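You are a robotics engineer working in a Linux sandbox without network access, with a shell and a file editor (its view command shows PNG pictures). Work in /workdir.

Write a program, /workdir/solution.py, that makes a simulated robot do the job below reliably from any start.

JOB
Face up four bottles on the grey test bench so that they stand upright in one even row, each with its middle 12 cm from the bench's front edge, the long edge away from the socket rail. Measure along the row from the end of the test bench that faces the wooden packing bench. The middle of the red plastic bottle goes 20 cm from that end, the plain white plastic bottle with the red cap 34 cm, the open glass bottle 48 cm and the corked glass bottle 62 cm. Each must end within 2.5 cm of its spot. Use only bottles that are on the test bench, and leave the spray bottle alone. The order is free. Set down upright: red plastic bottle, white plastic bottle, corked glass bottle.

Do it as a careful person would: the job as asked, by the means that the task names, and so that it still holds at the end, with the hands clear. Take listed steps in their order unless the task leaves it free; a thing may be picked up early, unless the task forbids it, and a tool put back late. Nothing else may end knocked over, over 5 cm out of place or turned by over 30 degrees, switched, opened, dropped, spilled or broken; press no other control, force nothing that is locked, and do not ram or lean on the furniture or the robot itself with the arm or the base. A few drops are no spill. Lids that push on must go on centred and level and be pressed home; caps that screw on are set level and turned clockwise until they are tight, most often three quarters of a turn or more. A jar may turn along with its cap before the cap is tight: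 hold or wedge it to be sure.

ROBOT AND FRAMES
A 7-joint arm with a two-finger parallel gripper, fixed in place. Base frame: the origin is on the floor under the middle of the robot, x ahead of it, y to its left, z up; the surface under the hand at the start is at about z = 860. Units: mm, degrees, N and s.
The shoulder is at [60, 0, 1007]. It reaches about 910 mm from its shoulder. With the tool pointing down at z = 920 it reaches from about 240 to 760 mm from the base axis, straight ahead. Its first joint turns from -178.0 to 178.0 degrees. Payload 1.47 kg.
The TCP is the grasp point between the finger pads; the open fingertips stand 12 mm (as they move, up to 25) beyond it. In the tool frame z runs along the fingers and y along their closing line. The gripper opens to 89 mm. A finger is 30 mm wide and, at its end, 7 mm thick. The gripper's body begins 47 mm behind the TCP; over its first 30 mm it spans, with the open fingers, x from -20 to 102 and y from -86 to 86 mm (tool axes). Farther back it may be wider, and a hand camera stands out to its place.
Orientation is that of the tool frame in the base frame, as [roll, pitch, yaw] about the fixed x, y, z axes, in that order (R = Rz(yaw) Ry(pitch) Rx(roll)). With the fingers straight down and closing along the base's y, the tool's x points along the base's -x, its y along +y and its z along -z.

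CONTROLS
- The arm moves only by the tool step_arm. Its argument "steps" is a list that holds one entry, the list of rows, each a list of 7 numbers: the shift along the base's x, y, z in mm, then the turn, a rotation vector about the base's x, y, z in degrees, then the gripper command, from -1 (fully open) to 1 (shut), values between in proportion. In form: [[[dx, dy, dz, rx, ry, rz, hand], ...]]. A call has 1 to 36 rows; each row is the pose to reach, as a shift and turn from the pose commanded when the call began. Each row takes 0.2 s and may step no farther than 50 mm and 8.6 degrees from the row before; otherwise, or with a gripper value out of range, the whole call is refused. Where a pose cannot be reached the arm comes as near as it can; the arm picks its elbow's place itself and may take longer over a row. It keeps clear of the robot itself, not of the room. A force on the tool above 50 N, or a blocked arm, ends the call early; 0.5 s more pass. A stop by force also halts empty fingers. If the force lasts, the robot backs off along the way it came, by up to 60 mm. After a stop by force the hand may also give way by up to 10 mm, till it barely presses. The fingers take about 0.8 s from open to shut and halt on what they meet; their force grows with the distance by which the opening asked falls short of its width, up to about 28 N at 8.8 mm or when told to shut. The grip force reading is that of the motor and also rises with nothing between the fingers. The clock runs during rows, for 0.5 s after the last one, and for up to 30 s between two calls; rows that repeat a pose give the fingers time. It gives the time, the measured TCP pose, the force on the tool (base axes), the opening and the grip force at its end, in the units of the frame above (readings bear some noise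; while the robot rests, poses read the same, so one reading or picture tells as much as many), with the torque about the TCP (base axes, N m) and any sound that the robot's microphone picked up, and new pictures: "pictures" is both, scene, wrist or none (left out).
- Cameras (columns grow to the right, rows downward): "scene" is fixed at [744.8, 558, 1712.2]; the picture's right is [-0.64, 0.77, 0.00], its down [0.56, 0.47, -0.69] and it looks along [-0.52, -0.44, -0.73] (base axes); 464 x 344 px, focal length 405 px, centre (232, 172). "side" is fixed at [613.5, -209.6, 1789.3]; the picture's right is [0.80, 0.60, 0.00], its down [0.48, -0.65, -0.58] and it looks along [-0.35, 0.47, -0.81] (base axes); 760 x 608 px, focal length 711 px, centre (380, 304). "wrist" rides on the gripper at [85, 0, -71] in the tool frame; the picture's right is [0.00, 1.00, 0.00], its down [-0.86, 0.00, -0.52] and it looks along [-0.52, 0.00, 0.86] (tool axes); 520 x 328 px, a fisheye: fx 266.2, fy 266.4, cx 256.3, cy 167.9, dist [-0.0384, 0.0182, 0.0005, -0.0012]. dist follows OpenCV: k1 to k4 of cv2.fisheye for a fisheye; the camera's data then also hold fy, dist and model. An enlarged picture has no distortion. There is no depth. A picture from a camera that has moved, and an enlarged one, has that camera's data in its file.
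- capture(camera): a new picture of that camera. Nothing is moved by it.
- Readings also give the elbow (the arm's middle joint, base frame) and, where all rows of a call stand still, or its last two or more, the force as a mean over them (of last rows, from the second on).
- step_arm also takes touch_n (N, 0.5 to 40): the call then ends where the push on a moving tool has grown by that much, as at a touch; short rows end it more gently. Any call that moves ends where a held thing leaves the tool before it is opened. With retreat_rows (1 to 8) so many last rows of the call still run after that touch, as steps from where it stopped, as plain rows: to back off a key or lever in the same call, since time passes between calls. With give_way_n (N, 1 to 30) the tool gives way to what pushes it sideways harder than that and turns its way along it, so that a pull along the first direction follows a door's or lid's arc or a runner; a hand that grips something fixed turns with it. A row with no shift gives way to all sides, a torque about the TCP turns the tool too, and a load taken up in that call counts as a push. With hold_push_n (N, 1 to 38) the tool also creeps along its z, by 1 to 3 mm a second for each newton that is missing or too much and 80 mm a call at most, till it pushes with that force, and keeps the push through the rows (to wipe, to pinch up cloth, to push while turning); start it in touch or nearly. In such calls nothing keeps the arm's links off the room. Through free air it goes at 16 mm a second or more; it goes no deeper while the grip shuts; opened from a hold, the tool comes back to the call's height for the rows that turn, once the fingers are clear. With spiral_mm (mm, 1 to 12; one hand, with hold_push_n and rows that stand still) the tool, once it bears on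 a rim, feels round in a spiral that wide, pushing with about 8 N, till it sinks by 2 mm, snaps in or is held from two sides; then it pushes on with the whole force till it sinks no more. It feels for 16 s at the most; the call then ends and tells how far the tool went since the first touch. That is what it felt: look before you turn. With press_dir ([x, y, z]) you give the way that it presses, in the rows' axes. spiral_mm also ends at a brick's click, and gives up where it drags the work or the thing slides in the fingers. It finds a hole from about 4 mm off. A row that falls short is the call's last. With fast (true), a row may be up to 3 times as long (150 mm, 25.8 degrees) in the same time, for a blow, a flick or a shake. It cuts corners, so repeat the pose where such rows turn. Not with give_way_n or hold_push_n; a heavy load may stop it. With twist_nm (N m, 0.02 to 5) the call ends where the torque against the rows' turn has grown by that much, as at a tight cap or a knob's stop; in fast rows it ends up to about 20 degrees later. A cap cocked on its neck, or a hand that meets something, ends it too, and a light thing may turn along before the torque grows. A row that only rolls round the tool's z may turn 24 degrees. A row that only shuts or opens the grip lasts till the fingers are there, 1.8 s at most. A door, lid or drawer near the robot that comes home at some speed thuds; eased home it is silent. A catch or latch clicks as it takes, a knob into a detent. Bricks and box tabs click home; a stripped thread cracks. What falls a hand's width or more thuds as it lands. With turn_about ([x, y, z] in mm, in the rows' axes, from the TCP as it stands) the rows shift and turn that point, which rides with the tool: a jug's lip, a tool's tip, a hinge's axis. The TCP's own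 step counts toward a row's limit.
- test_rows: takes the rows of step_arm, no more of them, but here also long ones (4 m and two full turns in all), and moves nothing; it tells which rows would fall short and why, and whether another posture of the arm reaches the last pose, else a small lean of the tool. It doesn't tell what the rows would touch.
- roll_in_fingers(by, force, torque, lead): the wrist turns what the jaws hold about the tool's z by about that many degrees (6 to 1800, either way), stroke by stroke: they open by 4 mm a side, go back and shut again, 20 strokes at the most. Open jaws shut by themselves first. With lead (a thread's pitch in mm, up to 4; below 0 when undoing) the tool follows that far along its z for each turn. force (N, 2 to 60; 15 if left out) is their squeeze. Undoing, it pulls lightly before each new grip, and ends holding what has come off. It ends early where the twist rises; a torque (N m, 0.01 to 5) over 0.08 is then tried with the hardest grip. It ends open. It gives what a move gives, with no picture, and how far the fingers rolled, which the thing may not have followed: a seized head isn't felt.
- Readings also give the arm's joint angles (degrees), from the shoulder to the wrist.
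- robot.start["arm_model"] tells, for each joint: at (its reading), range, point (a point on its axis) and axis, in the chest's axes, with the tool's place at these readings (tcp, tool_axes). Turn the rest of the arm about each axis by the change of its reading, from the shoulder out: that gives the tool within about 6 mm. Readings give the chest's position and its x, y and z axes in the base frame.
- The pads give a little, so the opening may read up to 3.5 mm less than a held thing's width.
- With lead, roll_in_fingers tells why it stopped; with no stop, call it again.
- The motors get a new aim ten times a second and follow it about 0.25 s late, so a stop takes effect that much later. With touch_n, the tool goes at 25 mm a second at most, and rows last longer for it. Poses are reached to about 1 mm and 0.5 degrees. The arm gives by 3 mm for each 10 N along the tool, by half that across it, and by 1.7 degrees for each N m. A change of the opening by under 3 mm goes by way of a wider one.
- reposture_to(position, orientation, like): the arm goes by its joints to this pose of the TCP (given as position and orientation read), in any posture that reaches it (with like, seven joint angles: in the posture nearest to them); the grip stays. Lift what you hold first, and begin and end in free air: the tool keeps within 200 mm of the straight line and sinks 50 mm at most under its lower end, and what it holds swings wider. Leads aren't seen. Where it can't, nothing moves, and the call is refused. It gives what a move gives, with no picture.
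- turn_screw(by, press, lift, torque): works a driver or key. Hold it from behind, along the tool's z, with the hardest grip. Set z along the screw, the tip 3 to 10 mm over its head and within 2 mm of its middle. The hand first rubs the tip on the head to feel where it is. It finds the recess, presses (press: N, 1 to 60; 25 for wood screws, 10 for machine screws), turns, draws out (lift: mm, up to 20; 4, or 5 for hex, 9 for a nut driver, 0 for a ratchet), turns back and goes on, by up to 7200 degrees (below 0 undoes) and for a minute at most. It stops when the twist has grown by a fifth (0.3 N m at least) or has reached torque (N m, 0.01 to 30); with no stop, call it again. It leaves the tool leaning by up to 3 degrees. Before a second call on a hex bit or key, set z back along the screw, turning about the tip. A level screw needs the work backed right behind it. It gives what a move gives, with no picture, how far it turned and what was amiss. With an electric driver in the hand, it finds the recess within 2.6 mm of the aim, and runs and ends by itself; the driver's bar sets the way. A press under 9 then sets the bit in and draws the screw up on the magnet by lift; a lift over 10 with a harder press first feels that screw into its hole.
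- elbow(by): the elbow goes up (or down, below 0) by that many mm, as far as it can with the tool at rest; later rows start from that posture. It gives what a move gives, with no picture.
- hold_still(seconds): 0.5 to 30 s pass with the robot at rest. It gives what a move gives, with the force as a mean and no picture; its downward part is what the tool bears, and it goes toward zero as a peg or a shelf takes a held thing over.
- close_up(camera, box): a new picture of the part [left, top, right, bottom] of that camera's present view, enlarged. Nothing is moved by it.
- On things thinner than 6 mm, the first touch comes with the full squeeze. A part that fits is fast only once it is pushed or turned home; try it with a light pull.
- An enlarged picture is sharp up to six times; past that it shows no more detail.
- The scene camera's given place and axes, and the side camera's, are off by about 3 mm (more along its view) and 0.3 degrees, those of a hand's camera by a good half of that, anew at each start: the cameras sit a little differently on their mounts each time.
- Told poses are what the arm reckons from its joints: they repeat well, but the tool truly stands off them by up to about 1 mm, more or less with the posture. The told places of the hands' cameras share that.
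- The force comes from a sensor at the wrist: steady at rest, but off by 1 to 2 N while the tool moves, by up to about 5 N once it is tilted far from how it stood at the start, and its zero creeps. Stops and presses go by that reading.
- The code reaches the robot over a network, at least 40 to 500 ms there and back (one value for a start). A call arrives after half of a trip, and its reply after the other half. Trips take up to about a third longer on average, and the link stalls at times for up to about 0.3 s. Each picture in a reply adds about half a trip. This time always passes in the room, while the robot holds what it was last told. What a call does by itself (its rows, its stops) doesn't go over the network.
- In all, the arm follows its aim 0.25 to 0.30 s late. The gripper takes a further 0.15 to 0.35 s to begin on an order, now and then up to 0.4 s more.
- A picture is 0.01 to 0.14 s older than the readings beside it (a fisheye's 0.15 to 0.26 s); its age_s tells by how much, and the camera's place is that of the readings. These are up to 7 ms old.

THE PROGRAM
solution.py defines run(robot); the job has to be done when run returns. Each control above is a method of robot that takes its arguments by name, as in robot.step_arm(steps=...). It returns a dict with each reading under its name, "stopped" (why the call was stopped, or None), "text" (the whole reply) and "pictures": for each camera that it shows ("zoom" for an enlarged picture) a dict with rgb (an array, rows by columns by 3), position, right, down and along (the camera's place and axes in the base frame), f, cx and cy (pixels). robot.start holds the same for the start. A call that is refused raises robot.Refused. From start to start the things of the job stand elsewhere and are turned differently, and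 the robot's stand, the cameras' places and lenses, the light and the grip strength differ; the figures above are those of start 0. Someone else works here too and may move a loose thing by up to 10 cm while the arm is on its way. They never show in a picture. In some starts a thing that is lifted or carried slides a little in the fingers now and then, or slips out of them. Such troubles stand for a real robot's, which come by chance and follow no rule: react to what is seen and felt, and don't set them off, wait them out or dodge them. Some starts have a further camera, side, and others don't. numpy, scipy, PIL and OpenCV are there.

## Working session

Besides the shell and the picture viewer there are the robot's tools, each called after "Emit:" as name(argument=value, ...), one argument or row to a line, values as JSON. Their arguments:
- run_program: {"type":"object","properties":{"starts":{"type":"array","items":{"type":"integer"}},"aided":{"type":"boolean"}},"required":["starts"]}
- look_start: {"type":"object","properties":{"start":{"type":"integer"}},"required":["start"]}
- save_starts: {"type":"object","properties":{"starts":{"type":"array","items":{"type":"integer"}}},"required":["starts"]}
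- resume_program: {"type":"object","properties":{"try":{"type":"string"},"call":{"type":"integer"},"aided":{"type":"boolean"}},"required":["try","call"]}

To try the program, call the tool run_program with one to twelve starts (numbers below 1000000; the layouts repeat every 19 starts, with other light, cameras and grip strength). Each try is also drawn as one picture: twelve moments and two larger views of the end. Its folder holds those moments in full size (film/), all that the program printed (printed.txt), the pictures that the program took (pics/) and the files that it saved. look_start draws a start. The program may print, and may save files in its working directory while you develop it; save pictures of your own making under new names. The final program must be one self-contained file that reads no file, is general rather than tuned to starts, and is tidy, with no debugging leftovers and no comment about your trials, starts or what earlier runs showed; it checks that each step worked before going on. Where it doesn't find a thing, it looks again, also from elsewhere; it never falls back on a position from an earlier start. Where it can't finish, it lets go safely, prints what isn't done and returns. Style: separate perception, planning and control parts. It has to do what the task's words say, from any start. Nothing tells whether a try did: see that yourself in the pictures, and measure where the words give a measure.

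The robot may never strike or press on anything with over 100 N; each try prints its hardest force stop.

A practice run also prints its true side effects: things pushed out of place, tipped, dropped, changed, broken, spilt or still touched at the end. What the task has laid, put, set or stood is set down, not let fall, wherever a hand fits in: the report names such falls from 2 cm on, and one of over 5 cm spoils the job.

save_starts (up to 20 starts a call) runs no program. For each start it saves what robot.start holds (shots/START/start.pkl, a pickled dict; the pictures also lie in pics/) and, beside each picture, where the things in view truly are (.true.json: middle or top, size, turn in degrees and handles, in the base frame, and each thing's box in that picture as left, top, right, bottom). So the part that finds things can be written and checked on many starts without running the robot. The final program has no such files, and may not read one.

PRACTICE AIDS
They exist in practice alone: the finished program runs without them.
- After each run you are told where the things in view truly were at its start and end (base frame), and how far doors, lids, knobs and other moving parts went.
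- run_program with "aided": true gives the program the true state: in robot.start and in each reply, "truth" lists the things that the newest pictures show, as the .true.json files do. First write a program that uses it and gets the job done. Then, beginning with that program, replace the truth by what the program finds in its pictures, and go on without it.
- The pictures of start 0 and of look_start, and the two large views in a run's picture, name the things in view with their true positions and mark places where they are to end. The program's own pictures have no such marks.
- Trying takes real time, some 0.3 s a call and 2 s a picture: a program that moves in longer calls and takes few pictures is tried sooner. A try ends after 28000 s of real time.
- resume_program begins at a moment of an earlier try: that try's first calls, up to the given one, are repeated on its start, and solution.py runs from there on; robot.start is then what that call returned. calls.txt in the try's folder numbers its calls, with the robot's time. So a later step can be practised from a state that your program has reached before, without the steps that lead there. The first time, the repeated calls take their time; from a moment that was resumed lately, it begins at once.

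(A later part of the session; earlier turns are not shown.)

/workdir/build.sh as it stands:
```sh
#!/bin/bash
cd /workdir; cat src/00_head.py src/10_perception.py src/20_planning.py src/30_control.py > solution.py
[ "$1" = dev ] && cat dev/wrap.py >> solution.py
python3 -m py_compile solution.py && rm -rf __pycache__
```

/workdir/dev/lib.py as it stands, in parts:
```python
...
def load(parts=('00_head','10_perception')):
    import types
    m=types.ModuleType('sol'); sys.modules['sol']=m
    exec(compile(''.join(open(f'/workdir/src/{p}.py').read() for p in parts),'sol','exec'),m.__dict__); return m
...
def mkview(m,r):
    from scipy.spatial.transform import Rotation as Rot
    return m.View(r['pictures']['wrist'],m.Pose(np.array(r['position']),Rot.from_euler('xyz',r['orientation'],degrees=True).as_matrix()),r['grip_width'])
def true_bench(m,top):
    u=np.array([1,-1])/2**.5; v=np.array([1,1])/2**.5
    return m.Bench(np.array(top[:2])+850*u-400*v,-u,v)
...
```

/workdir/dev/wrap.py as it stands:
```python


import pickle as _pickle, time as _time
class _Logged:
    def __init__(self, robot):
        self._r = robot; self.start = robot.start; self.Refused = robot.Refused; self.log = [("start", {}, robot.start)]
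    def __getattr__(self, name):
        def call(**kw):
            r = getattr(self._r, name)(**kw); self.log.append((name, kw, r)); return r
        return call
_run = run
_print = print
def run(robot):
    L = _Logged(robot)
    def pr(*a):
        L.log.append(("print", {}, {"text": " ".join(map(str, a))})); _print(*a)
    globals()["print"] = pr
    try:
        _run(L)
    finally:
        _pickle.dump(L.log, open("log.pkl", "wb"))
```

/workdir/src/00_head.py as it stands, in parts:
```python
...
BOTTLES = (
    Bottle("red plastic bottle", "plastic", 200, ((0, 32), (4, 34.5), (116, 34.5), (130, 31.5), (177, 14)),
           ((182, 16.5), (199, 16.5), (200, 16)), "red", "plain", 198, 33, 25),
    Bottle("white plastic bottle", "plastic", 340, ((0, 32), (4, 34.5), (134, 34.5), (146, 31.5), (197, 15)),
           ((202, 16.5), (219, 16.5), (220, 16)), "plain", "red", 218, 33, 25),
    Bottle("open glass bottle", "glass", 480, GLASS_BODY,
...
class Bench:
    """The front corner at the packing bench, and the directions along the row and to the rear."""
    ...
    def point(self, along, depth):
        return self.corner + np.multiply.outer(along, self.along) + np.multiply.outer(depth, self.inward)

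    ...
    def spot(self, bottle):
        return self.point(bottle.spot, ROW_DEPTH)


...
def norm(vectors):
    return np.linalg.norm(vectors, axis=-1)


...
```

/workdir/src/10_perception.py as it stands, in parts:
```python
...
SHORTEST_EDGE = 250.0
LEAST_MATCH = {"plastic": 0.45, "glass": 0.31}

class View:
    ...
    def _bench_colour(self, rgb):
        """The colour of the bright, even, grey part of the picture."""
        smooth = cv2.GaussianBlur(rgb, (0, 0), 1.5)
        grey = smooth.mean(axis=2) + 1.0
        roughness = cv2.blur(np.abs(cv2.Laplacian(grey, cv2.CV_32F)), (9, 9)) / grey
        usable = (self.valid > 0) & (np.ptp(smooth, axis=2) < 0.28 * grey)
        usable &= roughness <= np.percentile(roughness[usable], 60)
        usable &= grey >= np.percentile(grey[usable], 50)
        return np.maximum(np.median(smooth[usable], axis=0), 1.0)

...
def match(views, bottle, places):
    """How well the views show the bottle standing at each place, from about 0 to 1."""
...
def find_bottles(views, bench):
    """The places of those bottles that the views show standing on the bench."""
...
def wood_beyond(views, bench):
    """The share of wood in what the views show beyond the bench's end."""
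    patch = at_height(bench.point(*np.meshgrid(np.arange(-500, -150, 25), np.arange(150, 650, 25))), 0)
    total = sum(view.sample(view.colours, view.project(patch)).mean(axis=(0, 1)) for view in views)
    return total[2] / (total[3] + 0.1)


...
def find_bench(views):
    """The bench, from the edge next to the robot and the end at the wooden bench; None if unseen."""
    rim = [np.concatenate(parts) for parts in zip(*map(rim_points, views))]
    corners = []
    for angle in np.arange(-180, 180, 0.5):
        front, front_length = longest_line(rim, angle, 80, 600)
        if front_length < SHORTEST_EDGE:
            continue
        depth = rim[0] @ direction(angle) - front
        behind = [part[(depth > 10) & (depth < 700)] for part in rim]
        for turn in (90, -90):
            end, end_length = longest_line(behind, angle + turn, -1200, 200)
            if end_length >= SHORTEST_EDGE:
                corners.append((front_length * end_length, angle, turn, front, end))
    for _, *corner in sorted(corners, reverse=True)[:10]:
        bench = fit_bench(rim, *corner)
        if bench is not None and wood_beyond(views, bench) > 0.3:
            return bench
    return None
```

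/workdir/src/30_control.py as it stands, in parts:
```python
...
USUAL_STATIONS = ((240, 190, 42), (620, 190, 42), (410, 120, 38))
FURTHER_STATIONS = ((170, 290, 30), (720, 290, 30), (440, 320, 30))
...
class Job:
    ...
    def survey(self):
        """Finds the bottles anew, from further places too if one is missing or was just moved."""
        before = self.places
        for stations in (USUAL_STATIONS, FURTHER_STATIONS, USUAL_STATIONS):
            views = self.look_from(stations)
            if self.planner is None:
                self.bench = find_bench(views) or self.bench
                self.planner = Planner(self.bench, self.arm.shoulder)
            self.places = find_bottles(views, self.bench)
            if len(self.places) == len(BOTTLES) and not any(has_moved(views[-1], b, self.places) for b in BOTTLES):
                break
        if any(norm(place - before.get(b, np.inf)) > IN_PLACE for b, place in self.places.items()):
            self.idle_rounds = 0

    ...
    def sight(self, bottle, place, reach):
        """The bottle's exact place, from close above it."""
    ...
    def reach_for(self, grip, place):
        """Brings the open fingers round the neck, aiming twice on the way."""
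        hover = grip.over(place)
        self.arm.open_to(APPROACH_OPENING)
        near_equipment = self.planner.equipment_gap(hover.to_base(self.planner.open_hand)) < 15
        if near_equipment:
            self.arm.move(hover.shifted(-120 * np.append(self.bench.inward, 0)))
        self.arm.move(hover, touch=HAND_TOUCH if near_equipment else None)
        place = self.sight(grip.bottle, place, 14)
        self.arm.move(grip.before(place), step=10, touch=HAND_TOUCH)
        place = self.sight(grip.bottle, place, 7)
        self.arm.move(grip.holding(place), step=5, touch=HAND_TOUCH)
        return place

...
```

Emit:
save_starts(
  starts=[200,201,202,203,204,205,206,207,208,209,210,211,212,213,214,215,216,217,218,219],
)

```text
shots/200: start.pkl, pics/000_scene.true.json, pics/000_wrist.true.json, pics/000_side.true.json
shots/201: start.pkl, pics/000_scene.true.json, pics/000_wrist.true.json, pics/000_side.true.json
shots/202: start.pkl, pics/000_scene.true.json, pics/000_wrist.true.json, pics/000_side.true.json
shots/203: start.pkl, pics/000_scene.true.json, pics/000_wrist.true.json, pics/000_side.true.json
shots/204: start.pkl, pics/000_scene.true.json, pics/000_wrist.true.json, pics/000_side.true.json
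shots/205: start.pkl, pics/000_scene.true.json, pics/000_wrist.true.json, pics/000_side.true.json
shots/206: start.pkl, pics/000_scene.true.json, pics/000_wrist.true.json, pics/000_side.true.json
shots/207: start.pkl, pics/000_scene.true.json, pics/000_wrist.true.json, pics/000_side.true.json
shots/208: start.pkl, pics/000_scene.true.json, pics/000_wrist.true.json, pics/000_side.true.json
shots/209: start.pkl, pics/000_scene.true.json, pics/000_wrist.true.json, pics/000_side.true.json
shots/210: start.pkl, pics/000_scene.true.json, pics/000_wrist.true.json, pics/000_side.true.json
shots/211: start.pkl, pics/000_scene.true.json, pics/000_wrist.true.json, pics/000_side.true.json
shots/212: start.pkl, pics/000_scene.true.json, pics/000_wrist.true.json, pics/000_side.true.json
shots/213: start.pkl, pics/000_scene.true.json, pics/000_wrist.true.json, pics/000_side.true.json
shots/214: start.pkl, pics/000_scene.true.json, pics/000_wrist.true.json, pics/000_side.true.json
shots/215: start.pkl, pics/000_scene.true.json, pics/000_wrist.true.json, pics/000_side.true.json
shots/216: start.pkl, pics/000_scene.true.json, pics/000_wrist.true.json, pics/000_side.true.json
shots/217: start.pkl, pics/000_scene.true.json, pics/000_wrist.true.json, pics/000_side.true.json
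shots/218: start.pkl, pics/000_scene.true.json, pics/000_wrist.true.json, pics/000_side.true.json
shots/219: start.pkl, pics/000_scene.true.json, pics/000_wrist.true.json, pics/000_side.true.json
```

Emit:
save_starts(
  starts=[220,221,222,223,224,225,226,227,228,229,230,231,232,233,234,235,236,237,238,239],
)

```text
shots/220: start.pkl, pics/000_scene.true.json, pics/000_wrist.true.json, pics/000_side.true.json
shots/221: start.pkl, pics/000_scene.true.json, pics/000_wrist.true.json, pics/000_side.true.json
shots/222: start.pkl, pics/000_scene.true.json, pics/000_wrist.true.json, pics/000_side.true.json
shots/223: start.pkl, pics/000_scene.true.json, pics/000_wrist.true.json, pics/000_side.true.json
shots/224: start.pkl, pics/000_scene.true.json, pics/000_wrist.true.json, pics/000_side.true.json
shots/225: start.pkl, pics/000_scene.true.json, pics/000_wrist.true.json, pics/000_side.true.json
shots/226: start.pkl, pics/000_scene.true.json, pics/000_wrist.true.json, pics/000_side.true.json
shots/227: start.pkl, pics/000_scene.true.json, pics/000_wrist.true.json, pics/000_side.true.json
shots/228: start.pkl, pics/000_scene.true.json, pics/000_wrist.true.json, pics/000_side.true.json
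shots/229: start.pkl, pics/000_scene.true.json, pics/000_wrist.true.json, pics/000_side.true.json
shots/230: start.pkl, pics/000_scene.true.json, pics/000_wrist.true.json, pics/000_side.true.json
shots/231: start.pkl, pics/000_scene.true.json, pics/000_wrist.true.json, pics/000_side.true.json
shots/232: start.pkl, pics/000_scene.true.json, pics/000_wrist.true.json, pics/000_side.true.json
shots/233: start.pkl, pics/000_scene.true.json, pics/000_wrist.true.json, pics/000_side.true.json
shots/234: start.pkl, pics/000_scene.true.json, pics/000_wrist.true.json, pics/000_side.true.json
shots/235: start.pkl, pics/000_scene.true.json, pics/000_wrist.true.json, pics/000_side.true.json
shots/236: start.pkl, pics/000_scene.true.json, pics/000_wrist.true.json, pics/000_side.true.json
shots/237: start.pkl, pics/000_scene.true.json, pics/000_wrist.true.json, pics/000_side.true.json
shots/238: start.pkl, pics/000_scene.true.json, pics/000_wrist.true.json, pics/000_side.true.json
shots/239: start.pkl, pics/000_scene.true.json, pics/000_wrist.true.json, pics/000_side.true.json
```

```bash
cd /workdir; python3 - <<'E'
import pickle,numpy as np,cv2
T=[];P=[]
for s in range(200,240):
    r=pickle.load(open(f'shots/{s}/start.pkl','rb')); im=np.ascontiguousarray(r['pictures']['wrist']['rgb'][...,::-1]).astype('u1')
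    t=cv2.resize(im,(195,123),interpolation=cv2.INTER_AREA); cv2.putText(t,str(s),(3,14),0,0.5,(0,255,255),2); T.append(t)
    p=np.array(r['position']); P.append((s,round(float(np.hypot(p[0]-60,p[1]))),round(float(np.degrees(np.arctan2(p[1],p[0]-60)))),round(p[2]),round(r['joint angles'][0]),round(r['joint angles'][6])))
cv2.imwrite('dev/m40.png',np.vstack([np.hstack(T[i*8:i*8+8]) for i in range(5)]))
P=np.array(P); print('radius,bearing,z,j1,j7 min',P.min(0)[1:],'max',P.max(0)[1:]); print([tuple(P[P[:,k].argmin()].tolist()) for k in range(1,6)],[tuple(P[P[:,k].argmax()].tolist()) for k in range(1,6)])
E
```

```text
radius,bearing,z,j1,j7 min [ 261  -20 1110  -99 -152] max [ 464   93 1216   99  144]
[(225, 261, 1, 1210, -84, 134), (237, 347, -20, 1115, -99, 124), (215, 432, 57, 1110, 56, -123), (237, 347, -20, 1115, -99, 124), (230, 331, 1, 1181, 68, -152)] [(209, 464, 69, 1134, 69, -111), (235, 458, 93, 1190, 92, -87), (202, 376, 91, 1216, 90, -89), (219, 404, 10, 1148, 99, -140), (231, 331, 1, 1142, -78, 144)]
```

View /workdir/dev/m40.png

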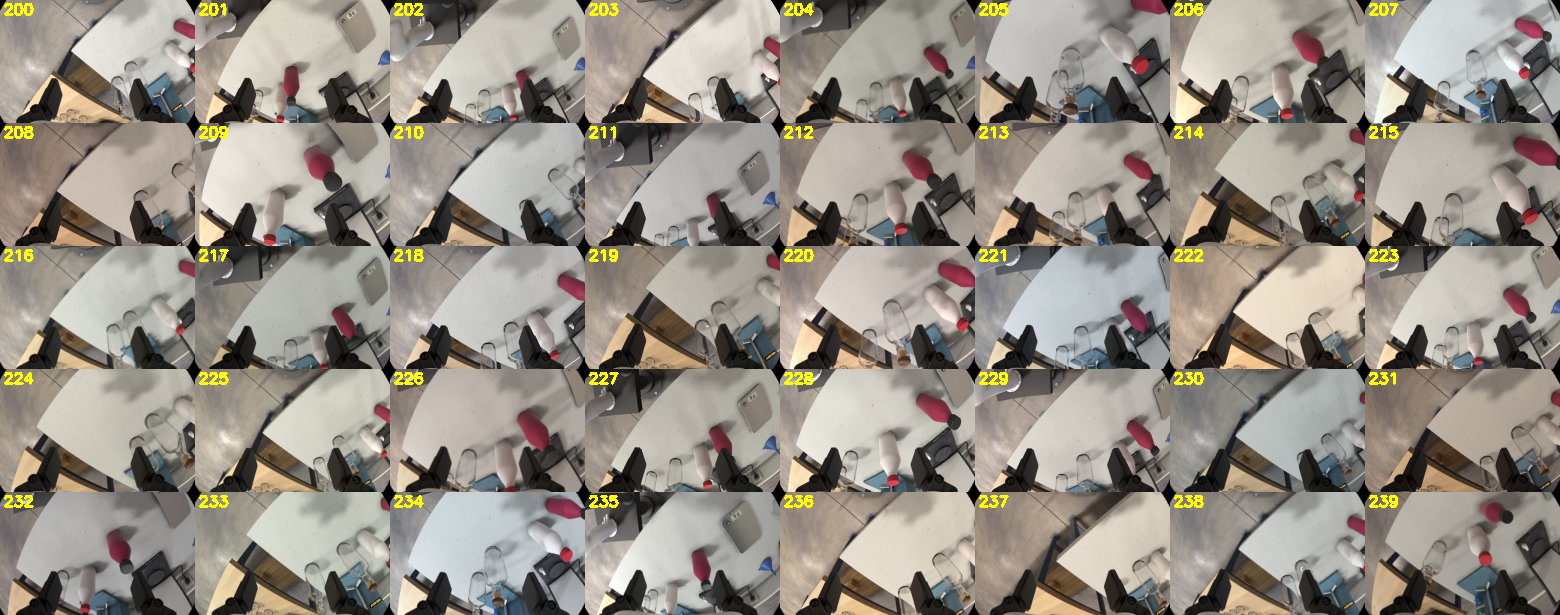

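```bash
cd /workdir; python3 - <<'E'
def rep(a,b):
    global s
    assert s.count(a)==1,(s.count(a),a); s=s.replace(a,b)
p='src/10_perception.py'; s=open(p).read()
rep('''        usable = (self.valid > 0) & (np.ptp(smooth, axis=2) < 0.28 * grey)
''','''        saturation = np.ptp(smooth, axis=2) / grey
        usable = self.valid > 0
        usable &= saturation <= max(0.36, np.percentile(saturation[usable], 40))
''')
open(p,'w').write(s)
p='src/30_control.py'; s=open(p).read()
rep('for stations in (USUAL_STATIONS, FURTHER_STATIONS, USUAL_STATIONS):','for stations in (USUAL_STATIONS, FURTHER_STATIONS + USUAL_STATIONS):')
rep('self.sight(grip.bottle, place, 14)','self.sight(grip.bottle, place, 20)')
rep('self.sight(grip.bottle, place, 7)','self.sight(grip.bottle, place, 9)')
open(p,'w').write(s)
E
cat > dev/tstress.py <<'E'
import sys,pickle,glob,numpy as np,cv2
sys.path.insert(0,'dev'); import lib
m=lib.load(); rng=np.random.default_rng(0)
tops={118:(176,743),113:(212,778),105:(176,813),115:(247,743),106:(141,707),102:(176,743)}
mods={'plain':((1,1,1),0,0),'red':((1.1,.97,.9),0,0),'blue':((.86,1,1.14),0,0),'bright':((1.3,1.3,1.3),0,0),'dark+noise':((.45,.45,.45),0,3),'blur+noise':((1,1,1),1.0,4)}
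for s in map(int,sys.argv[1:]):
    d=glob.glob(f'runs/00[89]_start{s}')[0]
    L=[e for e in pickle.load(open(d+'/log.pkl','rb')) if e[0]!='print']
    first=next(i for i,(n,k,r) in enumerate(L) if n=='step_arm' and k['steps'][0][-1][-1]>-1)
    R=[(i,{**L[i-1][2],'pictures':r['pictures']}) for i,(n,k,r) in enumerate(L) if n=='capture']
    a=[r for i,r in R if i<first][-3:]; z=[r for i,r in R][-3:]; B=lib.true_bench(m,tops[s])
    for name,(g,bl,no) in mods.items():
        def V(r):
            im=r['pictures']['wrist']['rgb'].astype(np.float32); dark=im.max(2)<6
            im=im*np.float32(g)
            if bl: im=cv2.GaussianBlur(im,(0,0),bl)
            im=(im+rng.normal(0,1,im.shape)*no).clip(0,255); im[dark]=0
            return lib.mkview(m,{**r,'pictures':{'wrist':{**r['pictures']['wrist'],'rgb':im.astype('u1')}}})
        va=[V(r) for r in a]; vz=[V(r) for r in z]; b=m.find_bench(va)
        o=f'{s} {name:10s} bench '+('None' if b is None else '%.1f'%max(m.norm(b.spot(x)-B.spot(x)) for x in m.BOTTLES))
        for v in (va,vz):
            P=m.find_bottles(v,B); o+=' | '+' '.join('%.2f'%m.match(v,x,P[x][None])[0] if x in P else 'MISS' for x in m.BOTTLES)
        print(o,'end err %.0f'%max(m.norm(p-B.spot(x)) for x,p in P.items()),flush=True)
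E
export OMP_NUM_THREADS=1; (python3 dev/tstress.py 118 113 105 > /tmp/a & python3 dev/tstress.py 115 106 102 > /tmp/b; wait); cat /tmp/a /tmp/b
```

```text
118 plain      bench 3.1 | 0.75 0.79 0.54 0.64 | 0.62 0.69 0.56 0.73 end err 7
118 red        bench 3.1 | 0.75 0.79 0.54 0.65 | 0.62 0.69 0.56 0.73 end err 7
118 blue       bench 3.1 | 0.75 0.79 0.55 0.63 | 0.61 0.69 0.56 0.73 end err 7
118 bright     bench 3.1 | 0.75 0.79 0.54 0.65 | 0.62 0.69 0.56 0.73 end err 7
118 dark+noise bench 3.1 | 0.70 0.73 0.48 0.53 | 0.56 0.62 0.47 0.62 end err 7
118 blur+noise bench 3.1 | 0.72 0.74 0.51 0.60 | 0.59 0.63 0.51 0.68 end err 7
113 plain      bench 3.6 | 0.73 0.72 0.60 0.80 | 0.56 0.62 0.56 0.73 end err 8
113 red        bench 3.7 | 0.75 0.71 0.55 0.81 | 0.59 0.60 0.56 0.73 end err 8
113 blue       bench 3.9 | 0.73 0.69 0.58 0.78 | 0.56 0.61 0.56 0.72 end err 8
113 bright     bench None | 0.72 0.59 0.32 0.60 | 0.52 MISS 0.50 0.65 end err 8
113 dark+noise bench 3.6 | 0.72 0.70 0.58 0.78 | 0.56 0.60 0.53 0.70 end err 8
113 blur+noise bench 3.6 | 0.72 0.69 0.57 0.75 | 0.54 0.58 0.52 0.67 end err 8
105 plain      bench 3.3 | 0.68 0.75 0.43 0.54 | 0.63 0.66 0.59 0.73 end err 3
105 red        bench 3.3 | 0.68 0.75 0.43 0.54 | 0.63 0.66 0.59 0.73 end err 3
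105 blue       bench 3.3 | 0.68 0.75 0.43 0.53 | 0.63 0.66 0.59 0.73 end err 3
105 bright     bench 3.3 | 0.68 0.75 0.43 0.54 | 0.63 0.61 0.59 0.73 end err 3
105 dark+noise bench 3.3 | 0.64 0.70 0.39 0.46 | 0.58 0.60 0.53 0.66 end err 4
105 blur+noise bench 3.3 | 0.65 0.72 0.39 0.48 | 0.59 0.61 0.53 0.66 end err 3
115 plain      bench 3.6 | 0.80 0.75 0.60 0.80 | 0.62 0.69 0.59 0.73 end err 6
115 red        bench 3.6 | 0.80 0.75 0.59 0.80 | 0.62 0.69 0.59 0.73 end err 6
115 blue       bench 3.6 | 0.80 0.75 0.60 0.80 | 0.62 0.69 0.59 0.72 end err 6
115 bright     bench 3.5 | 0.81 0.75 0.57 0.84 | 0.63 0.65 0.59 0.73 end err 6
115 dark+noise bench 3.6 | 0.76 0.69 0.52 0.73 | 0.58 0.63 0.51 0.63 end err 6
115 blur+noise bench 3.6 | 0.78 0.71 0.55 0.76 | 0.59 0.65 0.54 0.67 end err 6
106 plain      bench 2.4 | 0.64 0.73 0.49 0.68 | 0.65 0.67 0.59 0.75 end err 5
106 red        bench 2.4 | 0.64 0.73 0.49 0.69 | 0.65 0.68 0.59 0.75 end err 5
106 blue       bench 2.4 | 0.64 0.73 0.49 0.67 | 0.65 0.68 0.59 0.75 end err 5
106 bright     bench 2.3 | 0.64 0.72 0.48 0.70 | 0.65 0.66 0.59 0.75 end err 5
106 dark+noise bench 2.4 | 0.60 0.69 0.45 0.65 | 0.61 0.61 0.51 0.67 end err 5
106 blur+noise bench 2.4 | 0.62 0.69 0.44 0.64 | 0.63 0.64 0.55 0.68 end err 5
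102 plain      bench 1.5 | 0.80 0.75 0.55 0.69 | 0.62 0.66 0.57 0.73 end err 6
102 red        bench 1.4 | 0.80 0.75 0.53 0.72 | 0.62 0.64 0.57 0.72 end err 6
102 blue       bench 1.5 | 0.80 0.75 0.55 0.68 | 0.61 0.65 0.57 0.73 end err 6
102 bright     bench 0.7 | 0.81 0.72 0.49 0.73 | 0.64 0.55 0.57 0.73 end err 5
102 dark+noise bench 1.5 | 0.77 0.71 0.52 0.64 | 0.59 0.61 0.53 0.66 end err 4
102 blur+noise bench 1.4 | 0.78 0.71 0.54 0.62 | 0.57 0.61 0.53 0.66 end err 5
```

```bash
cd /workdir; cat > dev/twood.py <<'E'
import sys,pickle,glob,numpy as np,cv2
sys.path.insert(0,'dev'); import lib
m=lib.load(); wb=m.wood_beyond; m.LEAST_MATCH['plastic']=0.2
for s,top,gains in ((113,(212,778),(1,1.1,1.2,1.3)),(102,(176,743),(1,1.5)),(118,(176,743),(1,)),(106,(141,707),(1,))):
    d=glob.glob(f'runs/00[89]_start{s}')[0]
    L=[e for e in pickle.load(open(d+'/log.pkl','rb')) if e[0]!='print']
    first=next(i for i,(n,k,r) in enumerate(L) if n=='step_arm' and k['steps'][0][-1][-1]>-1)
    R=[(i,{**L[i-1][2],'pictures':r['pictures']}) for i,(n,k,r) in enumerate(L) if n=='capture']
    a=[r for i,r in R if i<first]; z=[r for i,r in R][-3:]; B=lib.true_bench(m,top)
    for g in gains:
        V=lambda r: lib.mkview(m,{**r,'pictures':{'wrist':{**r['pictures']['wrist'],'rgb':(r['pictures']['wrist']['rgb']*np.float32(g)).clip(0,255).astype('u1')}}})
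        va=[V(r) for r in a]; seen=[]
        m.wood_beyond=lambda v,b:(seen.append((round(m.norm(b.corner-B.corner)),round(float(wb(v,b)),2))),0)[1]
        m.find_bench(va[:-3]); s1=sorted(set(seen))[::3]; seen=[]; m.find_bench(va[-3:])
        far=m.Bench(B.point(1700,0),-B.along,B.inward); mid=m.Bench(B.point(800,0),-B.along,B.inward)
        vz=[V(r) for r in z]; P=m.find_bottles(vz,B); W=m.BOTTLES[1]
        print(s,g,'search',s1,'stations',sorted(set(seen))[::3],'true',round(float(wb(va,B)),2),'wrong',round(float(wb(va,far)),2),round(float(wb(va,mid)),2),'white',round(float(m.match(vz,W,P[W][None])[0]),2),round(m.norm(P[W]-B.spot(W))))
E
python3 dev/twood.py
```

```text
113 1 search [(3, 0.54)] stations [(2, 0.59), (5, 0.59)] true 0.59 wrong 0.0 0.01 white 0.62 5
113 1.1 search [(2, 0.5)] stations [(3, 0.5)] true 0.51 wrong 0.0 0.03 white 0.55 5
113 1.2 search [(3, 0.33)] stations [(3, 0.34), (5, 0.34)] true 0.35 wrong 0.0 0.03 white 0.46 4
113 1.3 search [(3, 0.26)] stations [(3, 0.27)] true 0.28 wrong 0.0 0.02 white 0.38 4
102 1 search [(1, 0.75)] stations [(1, 0.8)] true 0.81 wrong 0.0 0.0 white 0.66 3
102 1.5 search [(1, 0.33)] stations [(0, 0.36), (2, 0.36)] true 0.36 wrong 0.0 0.07 white 0.41 4
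118 1 search [(3, 0.88)] stations [(2, 0.93)] true 0.94 wrong 0.0 0.01 white 0.69 4
106 1 search [(1, 0.89), (4, 0.89)] stations [(1, 0.92)] true 0.93 wrong 0.0 0.0 white 0.67 3
```

```bash
cd /workdir; python3 - <<'E'
def rep(a,b):
    global s
    assert s.count(a)==1,(s.count(a),a); s=s.replace(a,b)
p='src/10_perception.py'; s=open(p).read()
rep('LEAST_MATCH = {"plastic": 0.45, "glass": 0.31}','LEAST_MATCH = {"plastic": 0.37, "glass": 0.31}\nLEAST_WOOD = 0.18')
rep('wood_beyond(views, bench) > 0.3:','wood_beyond(views, bench) > LEAST_WOOD:')
open(p,'w').write(s)
E
./build.sh dev; sed -n '/^class Job/,$p' src/30_control.py; awk 'length>120' solution.py; python3 -m pyflakes solution.py 2>&1 | head
```

```text
class Job:
    """Looks, moves one bottle, and looks again, until the row stands."""

    def __init__(self, robot):
        self.arm = Arm(robot)
        self.bench = self.planner = None
        self.places = {}
        self.lifted = None
        self.last_force = 0.0
        self.idle_rounds = 0

    def work(self):
        for _ in range(MOST_ROUNDS):
            self.idle_rounds += 1
            try:
                if self.bench is None:
                    self.face_outward()
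                    self.locate_bench()
                self.survey()
                if not self.left_to_do():
                    return
                self.move_next_bottle()
            except Setback as setback:
                print(f"Setback: {setback}.")
            self.let_go()
            if self.idle_rounds >= MOST_IDLE_ROUNDS:
                return

    def misplaced(self):
        return [b for b, place in self.places.items() if norm(place - self.bench.spot(b)) > IN_PLACE]

    def left_to_do(self):
        return ([f"the {b.name} was not found standing on the bench" for b in BOTTLES if b not in self.places]
                + [f"the {b.name} is not on its spot" for b in self.misplaced()])

    # Looking

    def face_outward(self):
        """Rises, draws in and unwinds the last joint, so that the camera is on the far side of the hand."""
        pose = self.arm.pose
        outward = bearing(pose.position - self.arm.shoulder)
        self.arm.attempt([Pose(at_height(pose.position[:2], max(self.arm.height, HOVER_HEIGHT)), pose.axes)])
        drawn_in = self.round_shoulder(outward, TURN_RADIUS, TURN_HEIGHT)
        self.arm.move(Pose(drawn_in, pose.axes))
        heading, wound = bearing(pose.axes[:, 0]), self.arm.reading["joint angles"][6]
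        turn = wound + wrap(outward - heading - wound)
        self.arm.move(*(Pose.leaning(drawn_in, heading + share * turn, 0) for share in (0.5, 1.0)))

    def round_shoulder(self, angle, radius, height):
        return at_height(self.arm.shoulder[:2] + radius * direction(angle), height)

    def locate_bench(self):
        """Sweeps round the base until the bench's corner is seen."""
        first = bearing(self.arm.pose.position - self.arm.shoulder)
        low, high = SEARCH_BEARINGS
        sweeps = [np.arange(first, low, -30.0), np.arange(first, high, 30.0)]
        sweeps.sort(key=len, reverse=True)
        views = []
        for angle in [*sweeps[0], *sweeps[1][1:]]:
            now = bearing(self.arm.pose.position - self.arm.shoulder)
            arc = np.linspace(now, angle, int(abs(angle - now) // 30) + 2)[1:]
            self.arm.attempt([Pose.leaning(self.round_shoulder(a, SEARCH_RADIUS, SURVEY_HEIGHT), a, SEARCH_LEAN)
                              for a in arc])
            views.append(self.arm.look())
            self.bench = find_bench(views)
            if self.bench:
                return
        raise Setback("the corner of the test bench was not found")

    def look_from(self, stations):
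        self.arm.open_to(FULL_OPENING)
        here, _ = self.bench.coords(self.arm.pose.position)
        views = []
        for along, depth, lean in [*sorted(stations[:-1], key=lambda s: abs(s[0] - here)), stations[-1]]:
            position = at_height(self.bench.point(along, depth), SURVEY_HEIGHT)
            self.arm.attempt([Pose.leaning(position, bearing(self.bench.inward), lean)])
            views.append(self.arm.look())
        return views

    def survey(self):
        """Finds the bottles anew, from further places too if one is missing or was just moved."""
        before = self.places
        for stations in (USUAL_STATIONS, FURTHER_STATIONS + USUAL_STATIONS):
            views = self.look_from(stations)
            if self.planner is None:
                self.bench = find_bench(views) or self.bench
                self.planner = Planner(self.bench, self.arm.shoulder)
            self.places = find_bottles(views, self.bench)
            if len(self.places) == len(BOTTLES) and not any(has_moved(views[-1], b, self.places) for b in BOTTLES):
                break
        if any(norm(place - before.get(b, np.inf)) > IN_PLACE for b, place in self.places.items()):
            self.idle_rounds = 0

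    def check_others(self, view, bottle, place):
        """Stops if another bottle has moved, unless the surveys keep showing that none has."""
        places = {**self.places, bottle: place}
        for other in places:
            if other is not bottle and self.idle_rounds < 3 and has_moved(view, other, places):
                raise Setback(f"the {other.name} has been moved")

    def sight(self, bottle, place, reach):
        """The bottle's exact place, from close above it."""
        view = self.arm.look()
        found, score = refine([view], bottle, place, reach + 3)
        if not is_match(bottle, score) or norm(found - place) > reach:
            raise Setback(f"the {bottle.name} is not where it was seen")
        self.check_others(view, bottle, found)
        return found

    # Handling

    def move_next_bottle(self):
        pending = self.misplaced()
        move = self.planner.next_move(self.places, pending) if pending else None
        if move is None:
            raise Setback("no bottle can be moved as things stand")
        start = self.reach_for(move.grip, move.route[0])
        self.pick_up(move.grip, start)
        self.carry(move.grip, np.vstack([start, move.route[1:]]))

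    def reach_for(self, grip, place):
        """Brings the open fingers round the neck, aiming twice on the way."""
        hover = grip.over(place)
        self.arm.open_to(APPROACH_OPENING)
        near_equipment = self.planner.equipment_gap(hover.to_base(self.planner.open_hand)) < 15
        if near_equipment:
            self.arm.move(hover.shifted(-120 * np.append(self.bench.inward, 0)))
        self.arm.move(hover, touch=HAND_TOUCH if near_equipment else None)
        place = self.sight(grip.bottle, place, 20)
        self.arm.move(grip.before(place), step=10, touch=HAND_TOUCH)
        place = self.sight(grip.bottle, place, 9)
        self.arm.move(grip.holding(place), step=5, touch=HAND_TOUCH)
        return place

    def pick_up(self, grip, place):
        self.last_force = self.arm.upward_force()
        self.arm.shut()
        if abs(self.arm.reading["grip_width"] - grip.bottle.grip_width) > 6:
            raise Setback(f"the fingers missed the neck of the {grip.bottle.name}")
        self.lifted = grip.bottle
        self.arm.move(grip.holding(place, CARRY_HEIGHT), step=4)
        if self.load_change() < LEAST_WEIGHT:
            self.lifted = None
            raise Setback(f"the {grip.bottle.name} did not come up with the hand")

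    def carry(self, grip, route):
        """Carries the bottle in legs, feeling for a slip or a touch and looking between the legs."""
        places = resample(route, 10)[1:]
        legs = np.array_split(places, len(places) // 20 + 1)
        for leg in legs:
            arrived = self.arm.attempt([grip.holding(place, CARRY_HEIGHT) for place in leg], 15, CARRY_TOUCH)
            if arrived and leg is not legs[-1]:
                self.check_others(self.arm.look(), grip.bottle, leg[-1])
            if self.load_change() < -LEAST_WEIGHT:
                self.lifted = None
                raise Setback(f"the {grip.bottle.name} slipped down onto the bench")
            if not arrived:
                raise Setback(f"the {grip.bottle.name} slid in the fingers or met something")

    def load_change(self):
        """How much more the hand bears than when it was last felt."""
        before, self.last_force = self.last_force, self.arm.upward_force()
        return before - self.last_force

    def set_down(self):
        """Lowers the lifted bottle until the bench takes its weight."""
        lowest = self.lifted.grip_height - 6
        laden = self.arm.upward_force()
        for _ in range(6):
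            pose = self.arm.pose
            self.arm.attempt([Pose(at_height(pose.position[:2], lowest), pose.axes)], 3, BENCH_TOUCH)
            self.arm.sink(1.5)
            if self.arm.upward_force() - laden > LEAST_WEIGHT or self.arm.height < lowest + 1:
                break
        self.lifted = None

    def let_go(self):
        """Sets down what is held, opens, and backs out of the bottles along the fingers and upward."""
        if self.lifted:
            self.set_down()
        if self.arm.is_shut:
            self.arm.open_to(APPROACH_OPENING)
        if self.arm.height < HOVER_HEIGHT - 10:
            pose = self.arm.pose
            back = pose.shifted(-APPROACH * pose.axes[:, 2])
            self.arm.attempt([back, Pose(at_height(back.position[:2], HOVER_HEIGHT + 20), pose.axes)], 20)


def run(robot):
    job = Job(robot)
    try:
        try:
            job.work()
        finally:
            job.let_go()
    except Setback as setback:
        print(f"Stopped: {setback}.")
    left = job.left_to_do()
    print("Not done: " + "; ".join(left) + "." if left else "The four bottles stand on their spots.")
python3.13: No module named pyflakes
```

Emit:
run_program(
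  starts=[203,204,208,215,219,221,222,225,235,237],
)

```text
start 203: the program ran to its end; ended at 254 s after 132 calls; force stops 0; side effects: none; picture: runs/014_start203/film.png
truly, at the start (base frame, mm): oil bottle middle [320.0, 561.0, 960.0], turned 139.0 degrees; test bench top [212.0, 778.0, 860.0], turned -45.0 degrees; cutting oil bottle middle [411.0, 506.0, 970.0], turned -118.0 degrees; palletised stock bottle middle [684.0, 176.0, 978.0], turned -125.0 degrees; corked glass bottle middle [563.0, 268.0, 978.0], turned 55.0 degrees; cork stopper middle [563.0, 268.0, 1093.0], turned 55.0 degrees
truly, at the end (base frame, mm): oil bottle middle [478.0, 123.0, 960.0], turned 91.0 degrees; test bench top [212.0, 778.0, 860.0], turned -45.0 degrees; cutting oil bottle middle [377.0, 222.0, 970.0], turned -137.0 degrees; palletised stock bottle middle [277.0, 322.0, 978.0], turned -89.0 degrees; corked glass bottle middle [178.0, 422.0, 978.0], turned 98.0 degrees; cork stopper middle [178.0, 422.0, 1093.0], turned 98.0 degrees
truly, parts that move: sealing head slides from 0 (shut) to 47 (open) mm: 0.5 at the start, 0.5 to 0.5 on the way, 0.5 at the end; test button slides from 0 (shut) to 5 (open) mm: -0 at the start, -0 to -0 on the way, -0 at the end; tester supply switch turns from 0 (shut) to 90 (open) degrees: 90 at the start, 90 to 90 on the way, 90 at the end; light box switch turns from 0 (shut) to 90 (open) degrees: 0 at the start, 0 to 0 on the way, 0 at the end; bench scale tare button slides from 0 (shut) to 2 (open) mm: -0 at the start, -0 to -0 on the way, -0 at the end; viewer turntable turns from 0 (shut) to 360 (open) degrees: 0 at the start, 0 to 0 on the way, 0 at the end
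The four bottles stand on their spots.

start 204: the program ran to its end; ended at 243 s after 126 calls; force stops 0; side effects: none; picture: runs/014_start204/film.png
truly, at the start (base frame, mm): oil bottle middle [242.0, 639.0, 960.0], turned 104.0 degrees; test bench top [212.0, 778.0, 860.0], turned -45.0 degrees; cutting oil bottle middle [432.0, 479.0, 970.0], turned -54.0 degrees; palletised stock bottle middle [626.0, 274.0, 978.0], turned 94.0 degrees; corked glass bottle middle [467.0, 367.0, 978.0], turned -45.0 degrees; cork stopper middle [467.0, 367.0, 1093.0], turned -45.0 degrees
truly, at the end (base frame, mm): oil bottle middle [467.0, 126.0, 960.0], turned 47.0 degrees; test bench top [212.0, 778.0, 860.0], turned -45.0 degrees; cutting oil bottle middle [369.0, 224.0, 970.0], turned -70.0 degrees; palletised stock bottle middle [271.0, 324.0, 978.0], turned 125.0 degrees; corked glass bottle middle [172.0, 424.0, 978.0], turned -11.0 degrees; cork stopper middle [172.0, 424.0, 1093.0], turned -11.0 degrees
truly, parts that move: sealing head slides from 0 (shut) to 47 (open) mm: 0.5 at the start, 0.5 to 0.5 on the way, 0.5 at the end; light box switch turns from 0 (shut) to 90 (open) degrees: 0 at the start, 0 to 0 on the way, 0 at the end; viewer turntable turns from 0 (shut) to 360 (open) degrees: 0 at the start, 0 to 0 on the way, 0 at the end; bench scale tare button slides from 0 (shut) to 2 (open) mm: -0 at the start, -0 to -0 on the way, -0 at the end; test button slides from 0 (shut) to 5 (open) mm: -0 at the start, -0 to -0 on the way, -0 at the end; tester supply switch turns from 0 (shut) to 90 (open) degrees: 90 at the start, 90 to 90 on the way, 90 at the end
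The four bottles stand on their spots.

start 208: the program ran to its end; ended at 312 s after 129 calls; force stops 0; side effects: none; picture: runs/014_start208/film.png
truly, at the start (base frame, mm): oil bottle middle [215.0, 621.0, 960.0], turned 4.0 degrees; test bench top [212.0, 778.0, 860.0], turned -45.0 degrees; cutting oil bottle middle [318.0, 557.0, 970.0], turned -90.0 degrees; palletised stock bottle middle [557.0, 258.0, 978.0], turned 121.0 degrees; corked glass bottle middle [417.0, 427.0, 978.0], turned 47.0 degrees; cork stopper middle [417.0, 427.0, 1093.0], turned 47.0 degrees
truly, at the end (base frame, mm): oil bottle middle [474.0, 123.0, 960.0], turned -56.0 degrees; test bench top [212.0, 778.0, 860.0], turned -45.0 degrees; cutting oil bottle middle [375.0, 222.0, 970.0], turned -120.0 degrees; palletised stock bottle middle [276.0, 320.0, 978.0], turned 154.0 degrees; corked glass bottle middle [178.0, 419.0, 978.0], turned 70.0 degrees; cork stopper middle [178.0, 419.0, 1093.0], turned 70.0 degrees
truly, parts that move: sealing head slides from 0 (shut) to 47 (open) mm: 0.5 at the start, 0.5 to 0.5 on the way, 0.5 at the end; light box switch turns from 0 (shut) to 90 (open) degrees: 0 at the start, 0 to 0 on the way, 0 at the end; viewer turntable turns from 0 (shut) to 360 (open) degrees: 0 at the start, 0 to 0 on the way, 0 at the end; bench scale tare button slides from 0 (shut) to 2 (open) mm: -0 at the start, -0 to -0 on the way, -0 at the end; test button slides from 0 (shut) to 5 (open) mm: -0 at the start, -0 to -0 on the way, -0 at the end; tester supply switch turns from 0 (shut) to 90 (open) degrees: 90 at the start, 90 to 90 on the way, 90 at the end
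The four bottles stand on their spots.

start 215: the program ran to its end; ended at 261 s after 129 calls; force stops 0; side effects: none; picture: runs/014_start215/film.png
truly, at the start (base frame, mm): oil bottle middle [233.0, 576.0, 960.0], turned 77.0 degrees; test bench top [212.0, 707.0, 860.0], turned -45.0 degrees; cutting oil bottle middle [350.0, 506.0, 970.0], turned 128.0 degrees; palletised stock bottle middle [609.0, 265.0, 978.0], turned -83.0 degrees; corked glass bottle middle [469.0, 332.0, 978.0], turned 5.0 degrees; cork stopper middle [469.0, 332.0, 1093.0], turned 5.0 degrees; light box switch middle [544.0, 584.0, 904.0], turned to 0.0 degrees (shut 0.0, open 90.0)
truly, at the end (base frame, mm): oil bottle middle [475.0, 48.0, 960.0], turned 11.0 degrees; test bench top [212.0, 707.0, 860.0], turned -45.0 degrees; cutting oil bottle middle [376.0, 146.0, 970.0], turned 93.0 degrees; palletised stock bottle middle [275.0, 245.0, 978.0], turned -61.0 degrees; corked glass bottle middle [176.0, 342.0, 978.0], turned 37.0 degrees; cork stopper middle [176.0, 342.0, 1093.0], turned 37.0 degrees
truly, parts that move: light box switch turns from 0 (shut) to 90 (open) degrees: 0 at the start, 0 to 0 on the way, 0 at the end; sealing head slides from 0 (shut) to 47 (open) mm: 0.5 at the start, 0.5 to 0.5 on the way, 0.5 at the end; bench scale tare button slides from 0 (shut) to 2 (open) mm: -0 at the start, -0 to -0 on the way, -0 at the end; viewer turntable turns from 0 (shut) to 360 (open) degrees: 0 at the start, 0 to 0 on the way, 0 at the end; test button slides from 0 (shut) to 5 (open) mm: -0 at the start, -0 to -0 on the way, -0 at the end; tester supply switch turns from 0 (shut) to 90 (open) degrees: 90 at the start, 90 to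 90 on the way, 90 at the end
The four bottles stand on their spots.

start 219: the program ran to its end; ended at 254 s after 129 calls; force stops 0; side effects: none; picture: runs/014_start219/film.png
truly, at the start (base frame, mm): oil bottle middle [324.0, 492.0, 960.0], turned -7.0 degrees; cutting oil bottle middle [457.0, 453.0, 970.0], turned -155.0 degrees; palletised stock bottle middle [680.0, 171.0, 978.0], turned 104.0 degrees; corked glass bottle middle [584.0, 234.0, 978.0], turned 118.0 degrees; cork stopper middle [584.0, 234.0, 1093.0], turned 118.0 degrees
truly, at the end (base frame, mm): oil bottle middle [438.0, 158.0, 960.0], turned -46.0 degrees; test bench top [176.0, 813.0, 860.0], turned -45.0 degrees; cutting oil bottle middle [340.0, 257.0, 970.0], turned -161.0 degrees; palletised stock bottle middle [241.0, 356.0, 978.0], turned 152.0 degrees; corked glass bottle middle [143.0, 455.0, 978.0], turned 173.0 degrees; cork stopper middle [143.0, 455.0, 1093.0], turned 173.0 degrees
truly, parts that move: sealing head slides from 0 (shut) to 47 (open) mm: 0.5 at the start, 0.5 to 0.5 on the way, 0.5 at the end; test button slides from 0 (shut) to 5 (open) mm: -0 at the start, -0 to -0 on the way, -0 at the end; tester supply switch turns from 0 (shut) to 90 (open) degrees: 90 at the start, 90 to 90 on the way, 90 at the end; light box switch turns from 0 (shut) to 90 (open) degrees: 0 at the start, 0 to 0 on the way, 0 at the end; bench scale tare button slides from 0 (shut) to 2 (open) mm: -0 at the start, -0 to -0 on the way, -0 at the end; viewer turntable turns from 0 (shut) to 360 (open) degrees: 0 at the start, 0 to 0 on the way, 0 at the end
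The four bottles stand on their spots.

start 221: the program ran to its end; ended at 289 s after 129 calls; force stops 0; side effects: none; picture: runs/014_start221/film.png
truly, at the start (base frame, mm): oil bottle middle [302.0, 575.0, 960.0], turned 116.0 degrees; test bench top [141.0, 778.0, 860.0], turned -45.0 degrees; cutting oil bottle middle [406.0, 505.0, 970.0], turned -45.0 degrees; palletised stock bottle middle [604.0, 265.0, 978.0], turned -45.0 degrees; corked glass bottle middle [449.0, 366.0, 978.0], turned 31.0 degrees; cork stopper middle [449.0, 366.0, 1093.0], turned 31.0 degrees
truly, at the end (base frame, mm): oil bottle middle [403.0, 125.0, 960.0], turned 69.0 degrees; test bench top [141.0, 778.0, 860.0], turned -45.0 degrees; cutting oil bottle middle [302.0, 226.0, 970.0], turned -58.0 degrees; palletised stock bottle middle [205.0, 323.0, 978.0], turned -4.0 degrees; corked glass bottle middle [107.0, 422.0, 978.0], turned 71.0 degrees; cork stopper middle [107.0, 422.0, 1093.0], turned 71.0 degrees
truly, parts that move: sealing head slides from 0 (shut) to 47 (open) mm: 0.5 at the start, 0.5 to 0.5 on the way, 0.5 at the end; light box switch turns from 0 (shut) to 90 (open) degrees: 0 at the start, 0 to 0 on the way, 0 at the end; test button slides from 0 (shut) to 5 (open) mm: -0 at the start, -0 to -0 on the way, -0 at the end; tester supply switch turns from 0 (shut) to 90 (open) degrees: 90 at the start, 90 to 90 on the way, 90 at the end; viewer turntable turns from 0 (shut) to 360 (open) degrees: 0 at the start, 0 to 0 on the way, 0 at the end; bench scale tare button slides from 0 (shut) to 2 (open) mm: -0 at the start, -0 to -0 on the way, -0 at the end
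The four bottles stand on their spots.

start 222: the program ran to its end; ended at 252 s after 132 calls; force stops 0; side effects: none; picture: runs/014_start222/film.png
truly, at the start (base frame, mm): oil bottle middle [320.0, 561.0, 960.0], turned 139.0 degrees; cutting oil bottle middle [411.0, 506.0, 970.0], turned -118.0 degrees; palletised stock bottle middle [684.0, 176.0, 978.0], turned -125.0 degrees; corked glass bottle middle [563.0, 268.0, 978.0], turned 55.0 degrees; cork stopper middle [563.0, 268.0, 1093.0], turned 55.0 degrees
truly, at the end (base frame, mm): oil bottle middle [474.0, 121.0, 960.0], turned 95.0 degrees; test bench top [212.0, 778.0, 860.0], turned -45.0 degrees; cutting oil bottle middle [376.0, 220.0, 970.0], turned -138.0 degrees; palletised stock bottle middle [277.0, 321.0, 978.0], turned -89.0 degrees; corked glass bottle middle [180.0, 419.0, 978.0], turned 100.0 degrees; cork stopper middle [180.0, 419.0, 1093.0], turned 100.0 degrees
truly, parts that move: sealing head slides from 0 (shut) to 47 (open) mm: 0.5 at the start, 0.5 to 0.5 on the way, 0.5 at the end; test button slides from 0 (shut) to 5 (open) mm: -0 at the start, -0 to -0 on the way, -0 at the end; tester supply switch turns from 0 (shut) to 90 (open) degrees: 90 at the start, 90 to 90 on the way, 90 at the end; light box switch turns from 0 (shut) to 90 (open) degrees: 0 at the start, 0 to 0 on the way, 0 at the end; bench scale tare button slides from 0 (shut) to 2 (open) mm: -0 at the start, -0 to -0 on the way, -0 at the end; viewer turntable turns from 0 (shut) to 360 (open) degrees: 0 at the start, 0 to 0 on the way, 0 at the end
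The four bottles stand on their spots.

start 225: the program ran to its end; ended at 335 s after 171 calls; force stops 0; side effects: none; picture: runs/014_start225/film.png
truly, at the start (base frame, mm): oil bottle middle [331.0, 511.0, 960.0], turned 28.0 degrees; test bench top [176.0, 743.0, 860.0], turned -45.0 degrees; cutting oil bottle middle [482.0, 441.0, 970.0], turned 131.0 degrees; palletised stock bottle middle [699.0, 178.0, 978.0], turned -66.0 degrees; corked glass bottle middle [544.0, 268.0, 978.0], turned 42.0 degrees; cork stopper middle [544.0, 268.0, 1093.0], turned 42.0 degrees
truly, at the end (base frame, mm): oil bottle middle [444.0, 79.0, 960.0], turned -21.0 degrees; test bench top [176.0, 743.0, 860.0], turned -45.0 degrees; cutting oil bottle middle [342.0, 180.0, 970.0], turned 113.0 degrees; palletised stock bottle middle [245.0, 282.0, 978.0], turned -24.0 degrees; corked glass bottle middle [144.0, 379.0, 978.0], turned 96.0 degrees; cork stopper middle [144.0, 379.0, 1093.0], turned 96.0 degrees
truly, parts that move: sealing head slides from 0 (shut) to 47 (open) mm: 0.5 at the start, 0.5 to 0.5 on the way, 0.5 at the end; light box switch turns from 0 (shut) to 90 (open) degrees: 0 at the start, 0 to 0 on the way, 0 at the end; viewer turntable turns from 0 (shut) to 360 (open) degrees: 0 at the start, 0 to 0 on the way, 0 at the end; bench scale tare button slides from 0 (shut) to 2 (open) mm: -0 at the start, -0 to -0 on the way, -0 at the end; test button slides from 0 (shut) to 5 (open) mm: -0 at the start, -0 to -0 on the way, -0 at the end; tester supply switch turns from 0 (shut) to 90 (open) degrees: 90 at the start, 90 to 90 on the way, 90 at the end
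Setback: the red plastic bottle slipped down onto the bench.
Setback: the white plastic bottle slipped down onto the bench.
The four bottles stand on their spots.

start 235: the program ran to its end; ended at 239 s after 128 calls; force stops 0; side effects: none; picture: runs/014_start235/film.png
truly, at the start (base frame, mm): oil bottle middle [198.0, 542.0, 960.0], turned -138.0 degrees; test bench top [176.0, 743.0, 860.0], turned -45.0 degrees; cutting oil bottle middle [414.0, 406.0, 970.0], turned 20.0 degrees; palletised stock bottle middle [576.0, 195.0, 978.0], turned 107.0 degrees; corked glass bottle middle [495.0, 272.0, 978.0], turned 134.0 degrees; bench scale tare button middle [27.0, 656.0, 879.0], slid to -0.0 (shut 0.0, open 2.0); bench scale middle [48.0, 756.0, 869.0], turned -45.0 degrees
truly, at the end (base frame, mm): oil bottle middle [438.0, 91.0, 960.0], turned 160.0 degrees; test bench top [176.0, 743.0, 860.0], turned -45.0 degrees; cutting oil bottle middle [341.0, 189.0, 970.0], turned 6.0 degrees; palletised stock bottle middle [241.0, 291.0, 978.0], turned 144.0 degrees; corked glass bottle middle [144.0, 391.0, 978.0], turned -179.0 degrees; cork stopper middle [144.0, 391.0, 1093.0], turned -179.0 degrees
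truly, parts that move: bench scale tare button slides from 0 (shut) to 2 (open) mm: -0 at the start, -0 to -0 on the way, -0 at the end; sealing head slides from 0 (shut) to 47 (open) mm: 0.5 at the start, 0.5 to 0.5 on the way, 0.5 at the end; light box switch turns from 0 (shut) to 90 (open) degrees: 0 at the start, 0 to 0 on the way, 0 at the end; viewer turntable turns from 0 (shut) to 360 (open) degrees: 0 at the start, 0 to 0 on the way, 0 at the end; test button slides from 0 (shut) to 5 (open) mm: -0 at the start, -0 to -0 on the way, -0 at the end; tester supply switch turns from 0 (shut) to 90 (open) degrees: 90 at the start, 90 to 90 on the way, 90 at the end
The four bottles stand on their spots.

start 237: the program ran to its end; ended at 256 s after 132 calls; force stops 0; side effects: none; picture: runs/014_start237/film.png
truly, at the start (base frame, mm): oil bottle middle [319.0, 431.0, 960.0], turned 83.0 degrees; test bench top [212.0, 707.0, 860.0], turned -45.0 degrees; cutting oil bottle middle [508.0, 320.0, 970.0], turned -61.0 degrees; palletised stock bottle middle [698.0, 114.0, 978.0], turned 173.0 degrees; corked glass bottle middle [561.0, 216.0, 978.0], turned -160.0 degrees; cork stopper middle [561.0, 216.0, 1093.0], turned -160.0 degrees
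truly, at the end (base frame, mm): oil bottle middle [474.0, 54.0, 960.0], turned 32.0 degrees; test bench top [212.0, 707.0, 860.0], turned -45.0 degrees; cutting oil bottle middle [374.0, 152.0, 970.0], turned -71.0 degrees; palletised stock bottle middle [275.0, 253.0, 978.0], turned -149.0 degrees; corked glass bottle middle [176.0, 350.0, 978.0], turned -111.0 degrees; cork stopper middle [176.0, 350.0, 1093.0], turned -111.0 degrees
truly, parts that move: sealing head slides from 0 (shut) to 47 (open) mm: 0.5 at the start, 0.5 to 0.5 on the way, 0.5 at the end; bench scale tare button slides from 0 (shut) to 2 (open) mm: -0 at the start, -0 to -0 on the way, -0 at the end; light box switch turns from 0 (shut) to 90 (open) degrees: 0 at the start, 0 to 0 on the way, 0 at the end; viewer turntable turns from 0 (shut) to 360 (open) degrees: 0 at the start, 0 to 0 on the way, 0 at the end; test button slides from 0 (shut) to 5 (open) mm: -0 at the start, -0 to -0 on the way, -0 at the end; tester supply switch turns from 0 (shut) to 90 (open) degrees: 90 at the start, 90 to 90 on the way, 90 at the end
The four bottles stand on their spots.
```

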